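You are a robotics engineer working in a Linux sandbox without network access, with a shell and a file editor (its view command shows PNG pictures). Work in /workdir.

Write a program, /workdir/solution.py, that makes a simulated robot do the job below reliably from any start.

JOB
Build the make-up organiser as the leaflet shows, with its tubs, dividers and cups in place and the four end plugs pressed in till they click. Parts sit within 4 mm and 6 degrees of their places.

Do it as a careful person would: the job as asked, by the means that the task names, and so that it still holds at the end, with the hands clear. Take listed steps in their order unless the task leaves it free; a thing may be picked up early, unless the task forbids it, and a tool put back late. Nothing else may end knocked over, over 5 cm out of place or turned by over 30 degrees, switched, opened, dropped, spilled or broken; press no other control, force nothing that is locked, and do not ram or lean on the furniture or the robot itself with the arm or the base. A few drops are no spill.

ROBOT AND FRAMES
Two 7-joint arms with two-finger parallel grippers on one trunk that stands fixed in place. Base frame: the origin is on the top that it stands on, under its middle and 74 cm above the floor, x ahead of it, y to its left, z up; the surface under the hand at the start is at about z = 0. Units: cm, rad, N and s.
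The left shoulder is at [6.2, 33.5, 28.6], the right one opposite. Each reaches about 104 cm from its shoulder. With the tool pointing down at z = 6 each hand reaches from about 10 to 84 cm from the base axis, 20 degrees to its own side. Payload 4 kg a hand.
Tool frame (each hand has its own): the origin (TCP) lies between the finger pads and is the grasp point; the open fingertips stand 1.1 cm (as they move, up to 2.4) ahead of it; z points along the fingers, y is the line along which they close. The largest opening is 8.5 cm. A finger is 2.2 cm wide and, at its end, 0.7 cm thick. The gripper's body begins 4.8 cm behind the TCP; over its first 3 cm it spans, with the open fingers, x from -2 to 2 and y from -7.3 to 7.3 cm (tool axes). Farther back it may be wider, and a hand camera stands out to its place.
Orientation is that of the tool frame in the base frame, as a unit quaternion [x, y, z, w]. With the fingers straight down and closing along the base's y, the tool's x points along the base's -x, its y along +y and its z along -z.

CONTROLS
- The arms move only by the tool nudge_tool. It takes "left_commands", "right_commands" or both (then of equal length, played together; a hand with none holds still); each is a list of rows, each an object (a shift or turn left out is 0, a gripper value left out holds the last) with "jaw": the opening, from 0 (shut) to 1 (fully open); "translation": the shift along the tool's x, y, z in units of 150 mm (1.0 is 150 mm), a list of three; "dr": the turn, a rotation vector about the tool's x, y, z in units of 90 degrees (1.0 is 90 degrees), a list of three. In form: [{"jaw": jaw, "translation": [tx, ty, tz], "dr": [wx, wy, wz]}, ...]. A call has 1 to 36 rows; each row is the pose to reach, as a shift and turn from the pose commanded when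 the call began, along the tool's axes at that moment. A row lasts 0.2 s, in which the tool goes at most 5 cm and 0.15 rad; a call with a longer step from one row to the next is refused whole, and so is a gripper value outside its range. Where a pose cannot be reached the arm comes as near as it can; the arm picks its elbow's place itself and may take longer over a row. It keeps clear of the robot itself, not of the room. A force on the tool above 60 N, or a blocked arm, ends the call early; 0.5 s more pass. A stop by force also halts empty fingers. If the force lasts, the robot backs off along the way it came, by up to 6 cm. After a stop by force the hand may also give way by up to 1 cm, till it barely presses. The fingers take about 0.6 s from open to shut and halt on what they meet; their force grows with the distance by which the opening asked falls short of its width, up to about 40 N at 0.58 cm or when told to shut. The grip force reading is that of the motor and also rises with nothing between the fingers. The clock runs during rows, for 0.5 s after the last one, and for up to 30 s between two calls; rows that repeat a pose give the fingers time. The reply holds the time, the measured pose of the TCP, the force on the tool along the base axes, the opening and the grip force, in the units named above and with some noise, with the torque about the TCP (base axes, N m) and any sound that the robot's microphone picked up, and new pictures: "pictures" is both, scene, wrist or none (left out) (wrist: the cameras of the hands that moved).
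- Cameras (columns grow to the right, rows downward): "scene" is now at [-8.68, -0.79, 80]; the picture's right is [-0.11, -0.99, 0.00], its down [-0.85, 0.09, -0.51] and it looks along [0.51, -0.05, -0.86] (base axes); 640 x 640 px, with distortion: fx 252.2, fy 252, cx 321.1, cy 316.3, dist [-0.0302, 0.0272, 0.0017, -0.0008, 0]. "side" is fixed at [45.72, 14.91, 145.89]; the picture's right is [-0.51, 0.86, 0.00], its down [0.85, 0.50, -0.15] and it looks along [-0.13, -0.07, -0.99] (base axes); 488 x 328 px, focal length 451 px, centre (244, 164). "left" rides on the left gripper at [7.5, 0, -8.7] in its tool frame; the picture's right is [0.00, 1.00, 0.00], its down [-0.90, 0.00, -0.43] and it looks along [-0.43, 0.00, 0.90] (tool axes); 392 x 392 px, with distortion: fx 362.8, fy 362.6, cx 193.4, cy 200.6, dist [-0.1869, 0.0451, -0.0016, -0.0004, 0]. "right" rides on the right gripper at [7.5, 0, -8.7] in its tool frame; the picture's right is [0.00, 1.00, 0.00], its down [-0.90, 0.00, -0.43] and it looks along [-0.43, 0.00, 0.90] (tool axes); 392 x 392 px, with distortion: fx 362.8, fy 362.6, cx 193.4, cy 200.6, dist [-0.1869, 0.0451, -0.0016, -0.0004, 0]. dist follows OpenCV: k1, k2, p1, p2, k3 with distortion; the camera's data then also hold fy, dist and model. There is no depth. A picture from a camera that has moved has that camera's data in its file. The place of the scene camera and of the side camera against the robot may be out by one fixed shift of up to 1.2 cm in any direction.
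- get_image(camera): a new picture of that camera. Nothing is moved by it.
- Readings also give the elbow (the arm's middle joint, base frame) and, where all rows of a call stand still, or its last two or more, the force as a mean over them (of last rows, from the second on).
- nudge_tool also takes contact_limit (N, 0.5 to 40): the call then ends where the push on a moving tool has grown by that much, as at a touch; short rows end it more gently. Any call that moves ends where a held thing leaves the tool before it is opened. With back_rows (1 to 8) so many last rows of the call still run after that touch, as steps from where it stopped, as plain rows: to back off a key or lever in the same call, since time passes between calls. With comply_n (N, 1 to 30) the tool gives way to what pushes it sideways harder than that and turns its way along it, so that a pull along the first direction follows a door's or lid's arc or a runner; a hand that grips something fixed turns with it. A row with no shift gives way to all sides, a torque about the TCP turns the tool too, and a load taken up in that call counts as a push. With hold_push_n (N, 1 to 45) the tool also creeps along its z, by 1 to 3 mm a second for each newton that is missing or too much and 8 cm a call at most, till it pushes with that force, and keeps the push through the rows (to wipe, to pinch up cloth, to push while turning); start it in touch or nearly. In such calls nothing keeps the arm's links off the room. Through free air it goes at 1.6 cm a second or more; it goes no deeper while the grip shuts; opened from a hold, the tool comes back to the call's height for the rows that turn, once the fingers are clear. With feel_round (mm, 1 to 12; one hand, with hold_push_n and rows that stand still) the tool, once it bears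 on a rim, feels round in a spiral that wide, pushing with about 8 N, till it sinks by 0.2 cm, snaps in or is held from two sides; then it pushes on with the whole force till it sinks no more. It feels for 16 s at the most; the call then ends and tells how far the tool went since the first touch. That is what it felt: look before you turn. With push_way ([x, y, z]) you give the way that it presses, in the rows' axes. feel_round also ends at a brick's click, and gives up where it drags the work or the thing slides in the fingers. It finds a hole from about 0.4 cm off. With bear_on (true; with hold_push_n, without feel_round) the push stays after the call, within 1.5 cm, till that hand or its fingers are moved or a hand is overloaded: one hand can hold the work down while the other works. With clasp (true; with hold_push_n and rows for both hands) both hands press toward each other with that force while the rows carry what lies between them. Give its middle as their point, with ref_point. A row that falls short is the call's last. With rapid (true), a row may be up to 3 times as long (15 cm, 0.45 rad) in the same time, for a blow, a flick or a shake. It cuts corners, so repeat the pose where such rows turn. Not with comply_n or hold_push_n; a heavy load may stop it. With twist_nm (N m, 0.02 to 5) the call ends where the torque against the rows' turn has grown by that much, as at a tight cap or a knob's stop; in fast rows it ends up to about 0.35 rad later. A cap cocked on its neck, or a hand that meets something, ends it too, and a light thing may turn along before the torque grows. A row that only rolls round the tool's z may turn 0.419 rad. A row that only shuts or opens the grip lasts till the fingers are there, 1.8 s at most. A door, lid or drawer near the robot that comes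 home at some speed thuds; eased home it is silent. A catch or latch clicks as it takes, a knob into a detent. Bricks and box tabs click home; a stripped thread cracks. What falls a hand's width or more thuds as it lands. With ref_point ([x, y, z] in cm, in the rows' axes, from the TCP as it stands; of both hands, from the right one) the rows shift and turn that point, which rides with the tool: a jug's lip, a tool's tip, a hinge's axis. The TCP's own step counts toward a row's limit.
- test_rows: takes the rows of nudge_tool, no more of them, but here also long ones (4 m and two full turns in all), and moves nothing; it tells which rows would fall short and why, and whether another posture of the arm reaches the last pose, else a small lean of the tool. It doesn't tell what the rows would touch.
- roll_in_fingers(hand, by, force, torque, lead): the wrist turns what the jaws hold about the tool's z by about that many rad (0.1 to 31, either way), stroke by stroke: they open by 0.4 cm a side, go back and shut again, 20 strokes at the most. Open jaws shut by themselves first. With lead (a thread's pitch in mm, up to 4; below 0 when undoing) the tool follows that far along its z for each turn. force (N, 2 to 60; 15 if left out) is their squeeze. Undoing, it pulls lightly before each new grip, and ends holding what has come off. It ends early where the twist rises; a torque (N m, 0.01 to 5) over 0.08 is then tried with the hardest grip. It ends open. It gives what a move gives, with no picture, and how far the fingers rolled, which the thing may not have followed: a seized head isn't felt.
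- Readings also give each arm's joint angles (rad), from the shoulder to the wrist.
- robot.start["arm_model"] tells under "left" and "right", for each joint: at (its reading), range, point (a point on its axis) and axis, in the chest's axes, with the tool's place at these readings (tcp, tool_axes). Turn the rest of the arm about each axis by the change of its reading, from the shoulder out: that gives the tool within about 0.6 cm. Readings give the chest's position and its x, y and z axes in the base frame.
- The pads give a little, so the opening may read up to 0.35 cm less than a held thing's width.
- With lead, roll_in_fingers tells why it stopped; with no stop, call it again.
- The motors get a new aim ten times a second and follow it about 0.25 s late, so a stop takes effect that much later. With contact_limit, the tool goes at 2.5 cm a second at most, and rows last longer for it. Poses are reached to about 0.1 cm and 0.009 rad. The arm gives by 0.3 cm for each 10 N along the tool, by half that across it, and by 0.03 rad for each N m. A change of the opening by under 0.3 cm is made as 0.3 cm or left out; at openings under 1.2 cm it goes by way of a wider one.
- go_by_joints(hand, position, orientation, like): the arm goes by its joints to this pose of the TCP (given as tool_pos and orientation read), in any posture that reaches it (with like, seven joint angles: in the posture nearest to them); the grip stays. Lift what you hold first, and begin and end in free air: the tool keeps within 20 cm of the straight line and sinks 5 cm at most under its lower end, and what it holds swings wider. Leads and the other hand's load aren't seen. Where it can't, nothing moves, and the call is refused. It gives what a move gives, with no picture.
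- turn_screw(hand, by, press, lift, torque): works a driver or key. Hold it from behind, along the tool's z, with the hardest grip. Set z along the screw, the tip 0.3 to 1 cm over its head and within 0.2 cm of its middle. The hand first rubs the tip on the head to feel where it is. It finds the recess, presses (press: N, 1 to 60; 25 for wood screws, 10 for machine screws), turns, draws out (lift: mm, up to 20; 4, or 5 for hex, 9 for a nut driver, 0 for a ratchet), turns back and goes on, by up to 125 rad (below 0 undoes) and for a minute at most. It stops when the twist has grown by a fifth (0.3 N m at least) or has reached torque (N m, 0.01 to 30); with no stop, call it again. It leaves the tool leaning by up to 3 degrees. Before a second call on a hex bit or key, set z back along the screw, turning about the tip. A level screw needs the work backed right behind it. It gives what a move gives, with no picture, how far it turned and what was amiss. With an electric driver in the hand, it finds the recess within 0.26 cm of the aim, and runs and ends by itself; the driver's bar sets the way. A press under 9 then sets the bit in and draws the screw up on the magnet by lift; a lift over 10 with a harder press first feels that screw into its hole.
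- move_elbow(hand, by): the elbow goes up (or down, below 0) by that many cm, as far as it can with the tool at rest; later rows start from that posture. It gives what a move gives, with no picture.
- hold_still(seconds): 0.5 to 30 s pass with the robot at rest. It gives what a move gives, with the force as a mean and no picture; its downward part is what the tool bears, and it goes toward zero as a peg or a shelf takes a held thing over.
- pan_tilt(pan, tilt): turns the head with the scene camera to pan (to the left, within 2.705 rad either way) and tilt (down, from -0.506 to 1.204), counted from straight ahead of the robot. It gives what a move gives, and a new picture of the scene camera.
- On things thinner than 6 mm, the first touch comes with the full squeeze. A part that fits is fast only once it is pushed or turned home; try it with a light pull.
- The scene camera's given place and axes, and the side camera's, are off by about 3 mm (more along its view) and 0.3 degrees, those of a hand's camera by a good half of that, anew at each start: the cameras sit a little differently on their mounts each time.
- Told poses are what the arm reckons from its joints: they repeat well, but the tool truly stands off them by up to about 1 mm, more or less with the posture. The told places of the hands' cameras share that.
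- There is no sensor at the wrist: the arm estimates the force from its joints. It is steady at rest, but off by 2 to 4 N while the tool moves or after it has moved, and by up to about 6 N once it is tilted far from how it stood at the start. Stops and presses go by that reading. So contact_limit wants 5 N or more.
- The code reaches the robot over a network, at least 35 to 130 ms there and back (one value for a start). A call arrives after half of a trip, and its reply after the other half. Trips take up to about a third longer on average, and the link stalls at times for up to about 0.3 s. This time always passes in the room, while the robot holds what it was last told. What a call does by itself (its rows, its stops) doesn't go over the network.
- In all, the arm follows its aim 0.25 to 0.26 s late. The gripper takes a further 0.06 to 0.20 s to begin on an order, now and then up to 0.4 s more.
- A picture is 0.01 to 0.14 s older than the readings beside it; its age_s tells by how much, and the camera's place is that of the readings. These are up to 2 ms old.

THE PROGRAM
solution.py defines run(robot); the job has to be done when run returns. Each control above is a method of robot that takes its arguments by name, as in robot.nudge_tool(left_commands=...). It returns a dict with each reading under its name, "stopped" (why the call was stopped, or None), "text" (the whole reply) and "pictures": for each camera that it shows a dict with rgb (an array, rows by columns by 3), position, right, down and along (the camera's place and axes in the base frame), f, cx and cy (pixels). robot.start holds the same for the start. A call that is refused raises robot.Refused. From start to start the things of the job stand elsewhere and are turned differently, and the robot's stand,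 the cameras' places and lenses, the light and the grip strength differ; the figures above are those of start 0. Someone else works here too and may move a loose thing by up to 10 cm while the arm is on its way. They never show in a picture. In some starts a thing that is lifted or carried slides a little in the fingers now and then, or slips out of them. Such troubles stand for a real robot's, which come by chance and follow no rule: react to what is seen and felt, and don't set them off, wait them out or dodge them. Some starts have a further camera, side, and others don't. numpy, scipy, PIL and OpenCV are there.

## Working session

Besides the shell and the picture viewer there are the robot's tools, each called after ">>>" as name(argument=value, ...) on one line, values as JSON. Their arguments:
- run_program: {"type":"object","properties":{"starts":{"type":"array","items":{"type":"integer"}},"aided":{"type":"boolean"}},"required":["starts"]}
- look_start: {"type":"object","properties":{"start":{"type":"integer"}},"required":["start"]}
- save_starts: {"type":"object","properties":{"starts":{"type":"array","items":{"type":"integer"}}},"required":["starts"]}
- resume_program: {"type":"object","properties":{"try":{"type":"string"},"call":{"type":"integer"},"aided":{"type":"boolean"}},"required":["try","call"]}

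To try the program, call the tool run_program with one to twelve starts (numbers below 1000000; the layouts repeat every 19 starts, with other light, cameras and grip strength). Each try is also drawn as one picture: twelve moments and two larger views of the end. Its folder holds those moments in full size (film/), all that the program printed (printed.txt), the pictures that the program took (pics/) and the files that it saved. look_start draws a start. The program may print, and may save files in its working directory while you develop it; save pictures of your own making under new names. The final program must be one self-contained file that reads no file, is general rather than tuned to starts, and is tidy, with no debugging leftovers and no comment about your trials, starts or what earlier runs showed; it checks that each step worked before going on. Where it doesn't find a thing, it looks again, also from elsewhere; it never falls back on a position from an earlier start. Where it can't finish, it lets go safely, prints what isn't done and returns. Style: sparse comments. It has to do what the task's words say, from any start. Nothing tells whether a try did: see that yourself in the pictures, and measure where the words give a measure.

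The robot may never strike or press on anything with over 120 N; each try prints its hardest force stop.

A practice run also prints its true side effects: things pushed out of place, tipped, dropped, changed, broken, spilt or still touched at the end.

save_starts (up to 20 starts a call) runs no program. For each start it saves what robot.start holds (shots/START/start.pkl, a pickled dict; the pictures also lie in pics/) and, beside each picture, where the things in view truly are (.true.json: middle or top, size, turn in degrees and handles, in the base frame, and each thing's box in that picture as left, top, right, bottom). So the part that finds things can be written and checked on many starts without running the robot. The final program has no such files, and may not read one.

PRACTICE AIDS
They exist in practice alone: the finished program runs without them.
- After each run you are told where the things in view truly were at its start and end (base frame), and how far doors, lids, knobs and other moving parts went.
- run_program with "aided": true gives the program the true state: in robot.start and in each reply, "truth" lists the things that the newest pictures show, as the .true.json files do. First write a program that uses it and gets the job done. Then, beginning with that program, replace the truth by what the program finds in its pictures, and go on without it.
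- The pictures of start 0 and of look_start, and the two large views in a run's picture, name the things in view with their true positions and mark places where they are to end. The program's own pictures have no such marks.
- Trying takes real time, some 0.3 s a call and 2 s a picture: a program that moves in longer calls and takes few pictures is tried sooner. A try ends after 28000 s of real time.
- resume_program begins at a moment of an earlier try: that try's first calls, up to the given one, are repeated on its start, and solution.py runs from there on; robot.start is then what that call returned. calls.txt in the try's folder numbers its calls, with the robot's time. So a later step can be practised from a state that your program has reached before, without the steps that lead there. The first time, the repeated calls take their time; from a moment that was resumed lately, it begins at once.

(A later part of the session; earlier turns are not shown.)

```bash
cd /workdir && sed -n 371,740p src/e_task.py
```

```text
        """For each way of holding such a part, the cost of the easiest pick, the part and the grasp."""
        picks = {}
        for part in parts:
            terrain = self.terrain(arm, part)
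            crossing = 4 * ramp(-arm.side * part.middle[1], 0, 25)
            # posts that stand in the way of a divider go first
            later = 0.15 * min([distance(part.pose, other.pose) for other in self.scene.loose if other.kind == "divider"] + [12])
            for n, (handicap, group) in enumerate(grasps(part.kind)):
                roll = 0.35 if part.kind in ROUND else 0.85
                costs = np.max([strain(shift @ part.pose @ group, arm, terrain, points, roll) for shift in way_in(part)], 0)
                costs += handicap + crossing + later
                for i, cost in enumerate(costs + self.in_a_row * self.dice.random(len(costs))):
                    way = n, 0 if part.kind in ROUND else i
                    if cost < picks.get(way, [np.inf])[0]:
                        picks[way] = cost, part, group[i]
        return picks.values()

    def jobs(self, parts, seats):
        """The ways to bring one of the parts to one of the seats, easiest first: arm, part, grasp, seat, turn."""
        options, points = [], hand_points(HOLDS[parts[0].kind][0] + PLAY)
        for arm in self.arms:
            terrain = self.terrain(arm, parts[0] if len(parts) == 1 else None)
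            for (cost, part, grasp), seat in product(self.best_picks(arm, parts, points), seats):
                put, turn = self.best_put(arm, grasp, seat, terrain, points)
                options.append((cost + put + 0.3 * (distance(arm.aim, arm.home) < 1), arm, part, grasp, seat, turn))
        return [job for cost, *job in sorted(options, key=lambda option: option[0]) if cost < np.inf]

    def best_pinch(self, parts):
        """The easiest rough hold on one of the parts: arm, part, grasp, opening and the grasp once the part has turned."""
        options = []
        for arm, part in product(self.arms, [part for part in parts if part.kind in PINCHES and len(pinches(part, 0))]):
            terrain, (width, _, most, _) = self.terrain(arm, part), PINCHES[pinch_kind(part)]
            for skew, play in product(np.arange(-most, most + 1, 15) * DEG, (PLAY, PLAY / 2)):
                tools, opening = pinches(part, skew), width / np.cos(skew) + 2 * FINGER_HALF * abs(np.tan(skew)) + play
                costs = strain(tools, arm, terrain, hand_points(opening), 0.5) + 3 * abs(skew) - 2 * play
                costs += 0.2 * np.linalg.norm(tools[:, :2, 3] - part.middle[:2], axis=1) + self.in_a_row * self.dice.random(len(tools))
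                grasp, turned = inverse(part.pose) @ [tools[costs.argmin()], pinches(part, 0)[costs.argmin()]]
                options.append((costs.min(), arm, part, grasp, opening, turned))
        cost, *pinch = min(options, key=lambda option: option[0], default=[np.inf])
        return pinch if cost < np.inf else None

    def in_the_way(self, parts):
        """A small loose part without which one of these could be taken up."""
        loose = self.scene.loose
        for other in [other for other in loose if other.kind in ROUND and other not in parts]:
            if any(np.linalg.norm(other.middle - part.middle) < 14 for part in parts):
                loose.remove(other)
                freed = self.best_pinch(parts)
                loose.append(other)
                if freed:
                    return other
        return None

    def best_edgewise(self, parts):
        """The easiest hold on a lying divider by its edges: arm, part and grasp."""
        points, picks = hand_points(DIVIDER_HEIGHT + PLAY), list(product(self.arms, parts, map(edgewise, SIGNS)))
        costs = [strain(np.array([part.pose @ grasp]), arm, self.terrain(arm, part), points, 0.6)[0]
                 + 4 * ramp(-arm.side * part.middle[1], 0, 25) + self.in_a_row * self.dice.random() for arm, part, grasp in picks]
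        return picks[np.argmin(costs)] if min(costs) < np.inf else None

    def best_meeting(self, giver):
        """Where both hands reach a divider that leans toward the taker, and the end that the giver holds there."""
        choices = [(pose((x, y, z), (0, 0, (swing - 90 * giver.side) * DEG)) @ lean(np.pi / 4), end)
                   for x, y, z, swing, end in product((26, 34, 42), (-14, 0, 14), (8, 14, 20, 26), (-30, 0, 30), SIGNS)]
        cost = np.array([0.1 * T[2, 3] for T, _ in choices])
        for arm, hold in ((giver, edgewise), (self.other(giver), facewise)):
            tools = np.array([T @ hold(end) for T, end in choices])
            room = np.minimum(joint_room(tools, arm.side), joint_room(tools @ BACK_OFF, arm.side))
            cost += 5 * ramp(room, 0.5, 0) ** 2 + 100 * (self.terrain(arm).lift(tools, hand_points(OPEN))[-1] > 0)
        return choices[cost.argmin()]

    def spare_seats(self, kind, rest):
        T = resting(kind, rest)
        radius = np.linalg.norm(apply(T, SHAPES[kind].corners)[:, :2], axis=1).max()
        headings = [0] if kind in ROUND and rest == UPRIGHT else range(0, 360, 45)
        return [Seat(kind, spot @ spin(heading * DEG) @ T) for spot in self.scene.free_spots(radius + 0.5) for heading in headings]

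    def open_seats(self):
        """The empty seats of the first step that isn't done."""
        for kind, on, places, depth in STEPS:
            support = next(part for part in self.scene.built if part.kind == on)
            seats = [Seat(kind, pose(place), support, depth) for place in places]
            seats = [seat for seat in seats if not any(part.kind == kind and seat.holds(part) for part in self.scene.built)]
            if seats:
                return seats
        return []

    # ------------------------------------------------------------ handling

    def grab(self, arm, part, grasp, opening, least, most, shifts):
        """Comes by way of the shifts and shuts the fingers on a part, which has to leave a gap between least and most."""
        views = [self.look_at(arm, part.pose @ grasp, part)]
        score = self.locate(part, views, 0.9)
        entry = shifts[0] @ part.pose @ grasp
        over = part.corners[:, 2].max() + 1.2 - apply(entry, hand_points(opening))[:, 2].min()
        views.append(self.travel(arm, raised(entry, max(over, 0)), opening, True))
        self.locate(part, views, 0.4, 0.68 * score)
        untouched = all(arm.feel(shift @ part.pose @ grasp, 0.45, 8) for shift in shifts)
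        if not untouched and (arm.at - part.pose @ grasp)[2, 3] > 0.3:
            raise Trouble(f"the fingers met something at the {part.kind}")
        arm.jaws(0)
        if not least < arm.gap < most:
            arm.jaws(opening)
            raise Trouble(f"the fingers missed the {part.kind}")
        self.scene.forget(part)
        centred = pose((inverse(arm.at) @ part.pose @ grasp)[:3, 3] * (1, 0, 1))
        arm.load, arm.grip, arm.origin = part, centred @ inverse(grasp), part.pose

    def lift_off(self, arm):
        """Lifts the held part out of its stand, and draws it away from anything tall that it nearly touches."""
        arm.move(raised(arm.aim, 2.2), step=0.8)
        steps = [pose((x, y, 0)) @ arm.aim for x, y in product((0, 1.4, -1.4), repeat=2)]
        lift = np.maximum(self.terrain(arm).lift(steps, arm.points()), 0)
        best = (np.array([9, 3, 1, 0]) @ lift).argmin()
        if best and lift[1, 0] > 4:
            arm.move(steps[best], step=0.6)

    def pick(self, arm, part, grasp, width):
        self.grab(arm, part, grasp, width + PLAY, max(width / 2, width - 0.3), width + 0.2, way_in(part, width == DIVIDER_HEIGHT))
        self.lift_off(arm)

    def align(self, arm, seat, turn):
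        """Brings the part just over its seat, by what the camera sees of both; returns the tool's pose when seated."""
        for _ in range(3):
            hover = raised(seat.pose @ turn @ inverse(arm.grip), seat.depth + 1.2)
            far = distance(arm.aim, hover) > 3
            view = self.travel(arm, hover, look=True) if far else arm.move(hover, look=True, step=0.6)
            if not self.check_grip(arm, view) and seat.support:
                raise Trouble(f"the {seat.kind} sits askew in the fingers")
            if seat.support and "shelf" not in seat.kind:
                held = [(arm.load.shape, view.tool @ arm.grip)]
                self.scene.measure_stack([view], seat.support, 0.25 if seat.kind == "tub" else 0.6, cover=held)
            target = seat.pose @ turn @ inverse(arm.grip)
            if np.hypot(*(target - hover)[:2, 3]) < 0.35:
                break
        return target

    def lower(self, arm, target, depth):
        entry = raised(target, min(depth + 0.4, arm.aim[2, 3] - target[2, 3]))
        arm.follow(between(arm.aim, entry, 0.25) + between(entry, raised(target, -0.5), 0.2), contact_limit=10 if depth else 5)

    def tuck(self, arm, seat, turn):
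        hold = turn @ inverse(arm.grip)
        tools = [arm.aim] + [T @ hold for T in corner_first(seat, hold)]
        arm.follow([T for A, B in zip(tools, tools[1:]) for T in between(A, B, 0.22, 0.04)], contact_limit=10)

    def insert(self, arm, seat, turn):
        """Lowers the held part till it sits; where it stays on an edge, looks anew and then feels round."""
        for attempt in range(4):
            target, gap = self.align(arm, seat, turn), arm.gap
            if seat.kind == "tub":
                self.tuck(arm, seat, turn)
            else:
                self.lower(arm, target, seat.depth)
            for feel in ({}, {"feel_round": 3})[:1 + (attempt > 0 and seat.kind != "tub")]:
                arm.push(14 if feel else 10, **feel)
                self.note("pushed", (arm.at - target)[:3, 3])
                short, twisted = arm.at[2, 3] - target[2, 3], seat.kind == "tub" and arm.gap > gap + 0.05
                if short < max(0.25, seat.depth - 0.55) and not twisted:
                    return
            if 0.25 < short - seat.depth < 1:  # higher than any edge: it has slid down in the fingers
                arm.grip = inverse(arm.at) @ raised(arm.at @ arm.grip, seat.depth - short)
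            arm.rise(1.4)
        raise Trouble(f"the {seat.kind} doesn't go into its place")

    def let_go(self, arm):
        part, arm.load = arm.load, None
        arm.jaws(arm.gap + PLAY)
        over = part.corners[:, 2].max() + 0.8 - apply(arm.aim, arm.points())[:, 2].min()
        arm.rise(np.clip(over, 1, 6) + 0.5)

    def lay_down(self, arm, seat, turn):
        self.lower(arm, self.align(arm, seat, turn), 1.6 * len(holder(seat.kind, seat.pose)) * (seat.kind == "divider"))
        arm.load.pose = settled(seat.kind, seat.pose)
        self.scene.loose.append(arm.load)
        self.let_go(arm)

    def inspect(self, arm, seat, part):
        """Checks that a part is seen to sit in its seat, in doubt from several sides."""
        views = [self.look_at(arm, arm.aim, part)]
        for more in (0, 3):
            views += self.look_round(part, more)
            self.scene.measure_stack(views, part if part.kind in FLOORS else seat.support, 0.6)
            seen = self.measure_seated(seat, views)
            self.note("seated", apply(inverse(seat.pose), seen.middle) - part.shape.middle, round(seen.score, 2))
            if seat.holds(seen):
                return
        self.scene.built.remove(part)
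        raise Trouble(f"the {part.kind} doesn't sit in its place")

    def press(self, plug):
        """Presses a plug with the shut fingers, ever harder, till it clicks or is flush."""
        top = apply(plug.pose, (0, 0, 2.5))
        tools = np.array([pointing(top, heading * DEG, tilt) @ pose((-0.9 * np.sign(tilt), 0, -fingertip(0)))
                          for tilt in TILTS for heading in ALL_ROUND])
        costs = np.array([strain(pose((0, 0, 0.5)) @ tools, arm, self.terrain(arm, plug), hand_points(0))
                          + [4 * T[2, 0] ** 2 + 0.1 * angle_between(arm.aim, T) for T in tools]
                          + 2 * (distance(arm.aim, plug.pose) > 20) for arm in self.arms])
        which, best = np.unravel_index(costs.argmin(), costs.shape)
        arm, tool = self.arms[which], tools[best]
        self.travel(arm, raised(tool, 2.2), 0)
        arm.clicked = plug.clicked
        arm.feel(raised(tool, -0.5), 0.25, 6)
        for force in (22, 34, 45):
            arm.push(force)
            if arm.clicked:
                break
        else:
            arm.follow(between(arm.aim, raised(arm.aim, -0.25), 0.05))
        self.note("pressed", (arm.at - tool)[:3, 3], arm.clicked)
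        plug.pressed = arm.clicked or abs(arm.at[2, 3] - tool[2, 3]) < 0.2
        arm.rise(3.5)
        if not plug.pressed:
            self.scene.built.remove(plug)
            raise Trouble("the plug doesn't click")

    def seat_part(self, arm, seat, turn):
        part, arm.clicked = arm.load, False
        self.insert(arm, seat, turn)
        part.pose, part.clicked = seat.pose, arm.clicked
        self.scene.built.append(part)
        self.let_go(arm)
        self.inspect(arm, seat, part)

    def fit_part(self, arm, part, grasp, seat, turn):
        hides_seat = part.kind == "tub" or part.kind in FLOORS or not -0.6 < (seat.pose @ turn @ grasp)[2, 0] < 0.1
        if hides_seat and distance(part.pose, seat.pose) > 10:
            self.check_stack(self.look_at(arm, seat.pose @ turn @ grasp, seat.support), seat.support, 0.8)
        self.pick(arm, part, grasp, HOLDS[part.kind][0])
        self.seat_part(arm, seat, turn)

    def hand_over(self, giver):
        """Passes a divider from a hold by its edges to the other hand's hold by its faces; returns that arm."""
        taker, width = self.other(giver), HOLDS["divider"][0]
        place, end = self.best_meeting(giver)
        deeper = apply(inverse(edgewise(end)) - giver.grip, giver.load.shape.middle)[2]
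        self.travel(giver, place @ edgewise(end) @ pose((0, 0, deeper)))
        self.reach(taker, place @ facewise(end) @ BACK_OFF, width + 2)
        taker.move(place @ facewise(end) @ pose((0, 0, -3)), step=1.5)
        taker.feel(place @ facewise(end), 0.45, 8)
        taker.jaws(0)
        if abs(taker.gap - width) < 0.2:
            taker.load, taker.grip, taker.origin, giver.load = giver.load, inverse(facewise(end)), giver.origin, None
        idle = giver if taker.load else taker
        idle.jaws(idle.gap + 2)
        idle.move(idle.aim @ BACK_OFF, step=1.5)
        self.park(idle)
        if not taker.load:
            raise Trouble("the divider wasn't passed over")
        return taker

    def pull_out(self, pinch, useful):
        """Takes up a hemmed-in or tipped part by a rough hold; returns the arm, a roomy spot and the part's turn there."""
        arm, part, grasp, opening, turned = pinch
        spots = self.spare_seats(part.kind, nearest_rest(part))
        if not spots:
            raise Trouble(f"there is no room to lay the {part.kind} down")
        self.grab(arm, part, grasp, opening, PINCHES[pinch_kind(part)][0] / 2, opening, way_in(part, True))
        arm.grip = inverse(turned)
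        self.lift_off(arm)
        return arm, *self.easiest_seat(arm, spots, useful)

    def rearrange(self, parts, seats):
        """Lays a part that can't go straight to its seat so that it can, or else where there is more room."""
        def useful(spot):
            laid = [Part(kind, settled(kind, spot.pose))]
            return self.jobs(laid, seats) or kind == "divider" and self.best_edgewise(laid)

        kind, self.in_a_row = parts[0].kind, self.in_a_row + 0.5
        if self.in_a_row > MOST_IN_A_ROW:
            raise Trouble(f"no {kind} can be brought to its place")
        rests = (UPRIGHT, ON_SIDE, TOPPLING, ON_HEAD) if kind in ROUND else (UPRIGHT,) * (kind != "divider")
        jobs = [job for rest in rests for job in self.jobs(parts, self.spare_seats(kind, rest))[:8]]
        if jobs:
            arm, part, grasp, spot, turn = next((job for job in jobs if useful(job[3])), jobs[0])
            self.pick(arm, part, grasp, HOLDS[kind][0])
        elif pinch := self.best_pinch(parts):
            arm, spot, turn = self.pull_out(pinch, useful)
        elif other := self.in_the_way(parts):
            return self.rearrange([other], [])
        else:
            raise Trouble(f"no {kind} can be taken up")
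        part = arm.load
        self.lay_down(arm, spot, turn)
        views = self.look_round(part, 3)
        if views:
            self.scene.forget(part)
            self.scene.discover(views, close_to=part)

    def advance(self, seats):
        """Fills one of the seats, or brings a part nearer to that."""
        kind = seats[0].kind
        parts = [part for part in self.scene.loose if part.kind == kind]
        if not parts:
            raise Trouble(f"no {kind} is to be found")
        jobs = self.jobs(parts, seats)
        lying = not jobs and kind == "divider" and self.best_edgewise(parts)
        if jobs:
            self.fit_part(*jobs[0])
        elif lying:
            self.pick(*lying, DIVIDER_HEIGHT)
            arm = self.hand_over(lying[0])
            self.seat_part(arm, *self.easiest_seat(arm, seats))
        else:
            return self.rearrange(parts, seats)
        self.in_a_row = 0

    def put_away(self, arm):
        """Sets down what the hand holds: where it came from, in an empty rack or on a free spot."""
        kind, scene = arm.load.kind, self.scene
        seats = [Seat(kind, arm.origin)]
        if kind == "divider":
            seats += [Seat(kind, T) for T in scene.racks if all(distance(T, part.pose) > 1 for part in scene.loose)]
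        if kind in ROUND:
            seats = self.spare_seats(kind, UPRIGHT) + self.spare_seats(kind, ON_SIDE) or seats
        self.lay_down(arm, *self.easiest_seat(arm, seats))

    def recover(self):
        """Empties the hands and takes them home."""
        for arm in sorted(self.arms, key=lambda arm: -distance(arm.aim, arm.home)):
            try:
                if arm.load:
                    self.put_away(arm)
                self.park(arm)
            except Trouble:
                self.wake([arm])
                if arm.load:
                    raise

    def attempt(self, *steps):
        """Runs the steps; tells whether that went without trouble."""
        try:
            for step in steps:
                step()
            return True
        except (Trouble, self.robot.Refused) as trouble:
            print(f"Trouble: {trouble}.")
            self.troubles, self.in_a_row = self.troubles + 1, self.in_a_row + 1
            return False

    def work(self):
        """Goes through the leaflet's remaining steps."""
        while True:
            for plug in [part for part in self.scene.built if part.kind == "plug" and not part.pressed]:
                self.press(plug)
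            seats = self.open_seats()
            if not seats:
                return
            self.advance(seats)

    def build(self):
        self.attempt(lambda: self.wake(self.arms))
        while self.troubles < MOST_TROUBLES and self.in_a_row < MOST_IN_A_ROW:
            if self.attempt(self.recover, self.survey, self.work):
                break
        any(self.attempt(self.recover) for _ in range(3))


def run(robot):
    builder = Builder(robot)
    builder.build()
    done = [part.kind for part in builder.scene.built if part.kind != "plug" or part.pressed]
    todo = [f"{count - done.count(kind)} x {kind}" for kind, count in STOCK.items() if done.count(kind) < count]
    print("Not done: " + ", ".join(todo) if todo else "The organiser is built.")
```

```bash
cd /workdir && cat devtail.py ed.py ends.py; nproc; ls runs | tail -30
```

```text
# ================================================================ dev only
import pickle, time, base64, zlib, traceback, sys, io
np.set_printoptions(precision=2, suppress=True, linewidth=200)
class Dev:
    calls = 0; views = 0; log = open('log.txt', 'w'); t0 = time.time(); robot = None
def say(*a):
    _print(*a, file=Dev.log, flush=True)
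class Spy:
    def __init__(s, robot): s._r = robot; s.start = robot.start; s.Refused = robot.Refused
    def __getattr__(s, name):
        def f(**kw):
            Dev.calls += 1
            try: r = getattr(s._r, name)(**kw)
            except s._r.Refused as e:
                say('  #%d %s REFUSED %s' % (Dev.calls, name, e)); raise
            if name == 'get_image': return r
            h = kw.get('hand') or ('left' if 'left_commands' in kw else 'right')
            opts = {k: v for k, v in kw.items() if not k.endswith('commands') and k not in ('push_way', 'pictures', 'hand', 'position', 'orientation', 'like')}
            extra = {k: v for k, v in r.items() if not k.startswith('stopped in') and not k.startswith(('left', 'right', 'chest', 'head')) and k not in ('t', 'text', 'pictures', 'truth', 'hardest press of base, trunk or arm so far', 'stops so far') and v}
            say('  #%d %.0f/%.0fs %s %s n%d %s at %s F %s gap %.2f q3 %.1f %s' % (Dev.calls, r['t'], time.time() - Dev.t0, name[:5], h[0], len(kw.get(h + '_commands', [])), opts or '', np.array(r[h + '_tool_pos']), np.array(r[h + '_ft_force']).round(0), r[h + '_finger_gap'], r[h + '_joint angles'][2], extra or ''))
            Dev.last = r
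            return r
        return f
_view_init = View.__init__
def _vi(self, reply, hand, camera, *a):
    _view_init(self, reply, hand, camera, *a); self.n = Dev.calls
    p = dict(reply['pictures'][hand])
    pickle.dump((p, {k: v for k, v in reply.items() if k != 'pictures'}, hand, camera.mount, camera.cast), open('x%03d.pkl' % Dev.calls, 'wb'))
View.__init__ = _vi
_fit = fit
Dev.fits = []
def fit(shape, guess, views, spread, search=(), frame=None, cover=()):
    T, s = _fit(shape, guess, views, spread, search, frame, cover)
    who = sys._getframe(1).f_code.co_name
    if who not in ('settle', 'seat_by_fingers') and (who != 'check_grip' or spread[2] < .1):
        F = pose(apply(guess, shape.middle)) if frame is None else frame
        D = inverse(F) @ T @ inverse(guess) @ F
        say('    fit%d %s v%s d %s r %s s %.2f at %s' % (len(Dev.fits), who, [v.n for v in views], D[:3, 3], (turn_of(D) / DEG).round(1), s, T[:3, 3]))
        Dev.fits.append(([v.n for v in views], dict(shape.__dict__), guess, T, [(dict(c.__dict__), U) for c, U in cover or []]))
    return T, s
def _note(self, *a):
    say('   ', *a)
Builder.note = _note
class Pick(pickle.Pickler):
    def persistent_id(s, o):
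        if isinstance(o, Spy): return 'robot'
        if isinstance(o, type) and o.__name__ in globals() and globals()[o.__name__] is o and o.__name__ != 'Rotation': return 'class ' + o.__name__
        if isinstance(o, Shape):
            for k in SHAPES:
                if SHAPES[k] is o: return 'shape ' + k
        if isinstance(o, dict) and 'pictures' in o: return 'reply'
class Unpick(pickle.Unpickler):
    def persistent_load(s, i):
        return Dev.robot if i == 'robot' else Dev.robot.start if i == 'reply' else globals()[i[6:]] if i.startswith('class') else SHAPES[i[6:]]
def save_state(b):
    f = io.BytesIO(); Pick(f).dump(b); open('state%03d.bin' % Dev.calls, 'wb').write(zlib.compress(f.getvalue()))
_advance = Builder.advance
def _ad(self, seats):
    save_state(self); say('== %s after call %d' % (seats[0].kind, Dev.calls)); return _advance(self, seats)
Builder.advance = _ad
_recover = Builder.recover
def _re(self):
    save_state(self); say('== recover after call %d' % Dev.calls); return _recover(self)
Builder.recover = _re
def tl(T): return round(np.sign(-T[2, 0]) * np.arccos(-T[2, 2] * .99999) / DEG)
def ps(p): return '%s%d%s%s' % (p.kind[:3], 100 * p.score, p.middle.round(1), '' if p.pose[2, 2] > .999 else '/%.0f' % (np.arccos(max(-1, p.pose[2, 2])) / DEG))
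_grab = Builder.grab
def _gr(self, arm, part, G, opening, *a):
    say('   job', arm.name, ps(part), 'tilt', tl(part.pose @ G), 'in part', tl(G), 'open %.1f' % opening, sys._getframe(1).f_code.co_name); return _grab(self, arm, part, G, opening, *a)
Builder.grab = _gr
_discover = Scene.discover
def _di(self, views, platform=None, close_to=None):
    old = list(self.parts); r = _discover(self, views, platform, close_to); new = [p for p in self.parts if p not in old]
    say('   found v%s-%s on %s:' % (views[0].n if views else '', views[-1].n if views else '', platform and platform.kind), ' '.join(map(ps, new)) if len(new) < 9 else len(new), 'DOUBT', ' '.join(map(ps, r[:4])), 'MISSING', [k for k in STOCK if self.missing(k)]); return r
Scene.discover = _di
_call = Arm.call
Dev.errs = []
def _ca(self, path, gap=None, **o):
    a = self.aim; r = _call(self, path, gap, **o)
    Dev.errs.append((Dev.calls, self.name, a, path[-1], self.at, r, list(o), self.reply[self.name + '_joint angles'])); return r
Arm.call = _ca
_print = print
def print(*a, **k):
    if k: return _print(*a, **k)
    say('!!', *a); _print('#%d' % Dev.calls, *a)
def resume(b):
    b.troubles = b.in_a_row = 0
    if not b.scene.built or globals().get('RESURVEY') or not b.attempt(b.work):
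        while b.in_a_row < 3 and not b.attempt(b.recover, b.survey, b.work): pass
    b.attempt(b.recover); print('built', len(b.scene.built))
_run = run
def run(robot):
    Dev.robot = Spy(robot); Dev.t0 = time.time()
    try:
        if RESUME:
            Dev.calls = RESUME[0]
            b = Unpick(io.BytesIO(zlib.decompress(base64.b64decode(RESUME[1])))).load()
            for a in b.arms: a.read(Dev.robot.start); a.home = Arm(Dev.robot, a.name, a.side).home
            b.scene.__dict__.setdefault('racks', [])
            for p in b.scene.parts: p.__dict__.setdefault('pressed', p.__dict__.setdefault('clicked', p in b.scene.built))
            (globals().get('experiment') or resume)(b)
        else:
            _run(Dev.robot)
    except Exception:
        say(traceback.format_exc()); _print(traceback.format_exc()[-200:])
    pickle.dump(Dev.fits, open('fits.pkl', 'wb')); pickle.dump(Dev.errs, open('errs.pkl', 'wb'))
    print('calls', Dev.calls, 'real %.0f s' % (time.time() - Dev.t0))
def sub(path, old, new):
    s=open(path).read(); assert s.count(old)==1,(path,old,s.count(old)); open(path,'w').write(s.replace(old,new))
def between(path, a, b, new):
    s=open(path).read(); i=s.index(a); j=s.index(b,i) if b else len(s); open(path,'w').write(s[:i]+new+s[j:])
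A,B,C,D,E=('/workdir/src/'+f for f in('a_geom.py','b_vision.py','c_motion.py','d_scene.py','e_task.py'))
"""ends.py RUNPREFIX... : the large end view of each try, cropped round the organiser"""
import sys,glob,cv2,numpy as np
ims=[]
for pre in sys.argv[1:]:
    for d in sorted(glob.glob('runs/%s_start*'%pre),key=lambda d:int(d.split('start')[1])):
        fs=sorted(glob.glob(d+'/film/*'))
        f=[f for f in fs if 'end' not in f.split('/')[-1]][-1]
        im=cv2.imread(f); h,w=im.shape[:2]
        im=cv2.resize(im[int(.13*h):int(.63*h),int(.2*w):int(.7*w)],(380,380),interpolation=cv2.INTER_CUBIC)
        cv2.putText(im,d.split('start')[1],(5,20),0,.7,(0,255,255),2); ims.append(im)
while len(ims)%4: ims.append(0*ims[0])
cv2.imwrite('v/e.png',np.vstack([np.hstack(ims[i:i+4]) for i in range(0,len(ims),4)]))
2
027_start20
028_start25
029_start20
030_start26
031_start30
031_start31
031_start32
031_start33
031_start34
031_start35
031_start37
031_start38
031_start39
031_start40
031_start41
031_start42
032_start38
033_start33
034_start43
034_start44
034_start45
034_start46
034_start47
034_start48
034_start49
034_start51
034_start52
034_start54
034_start57
034_start58
```

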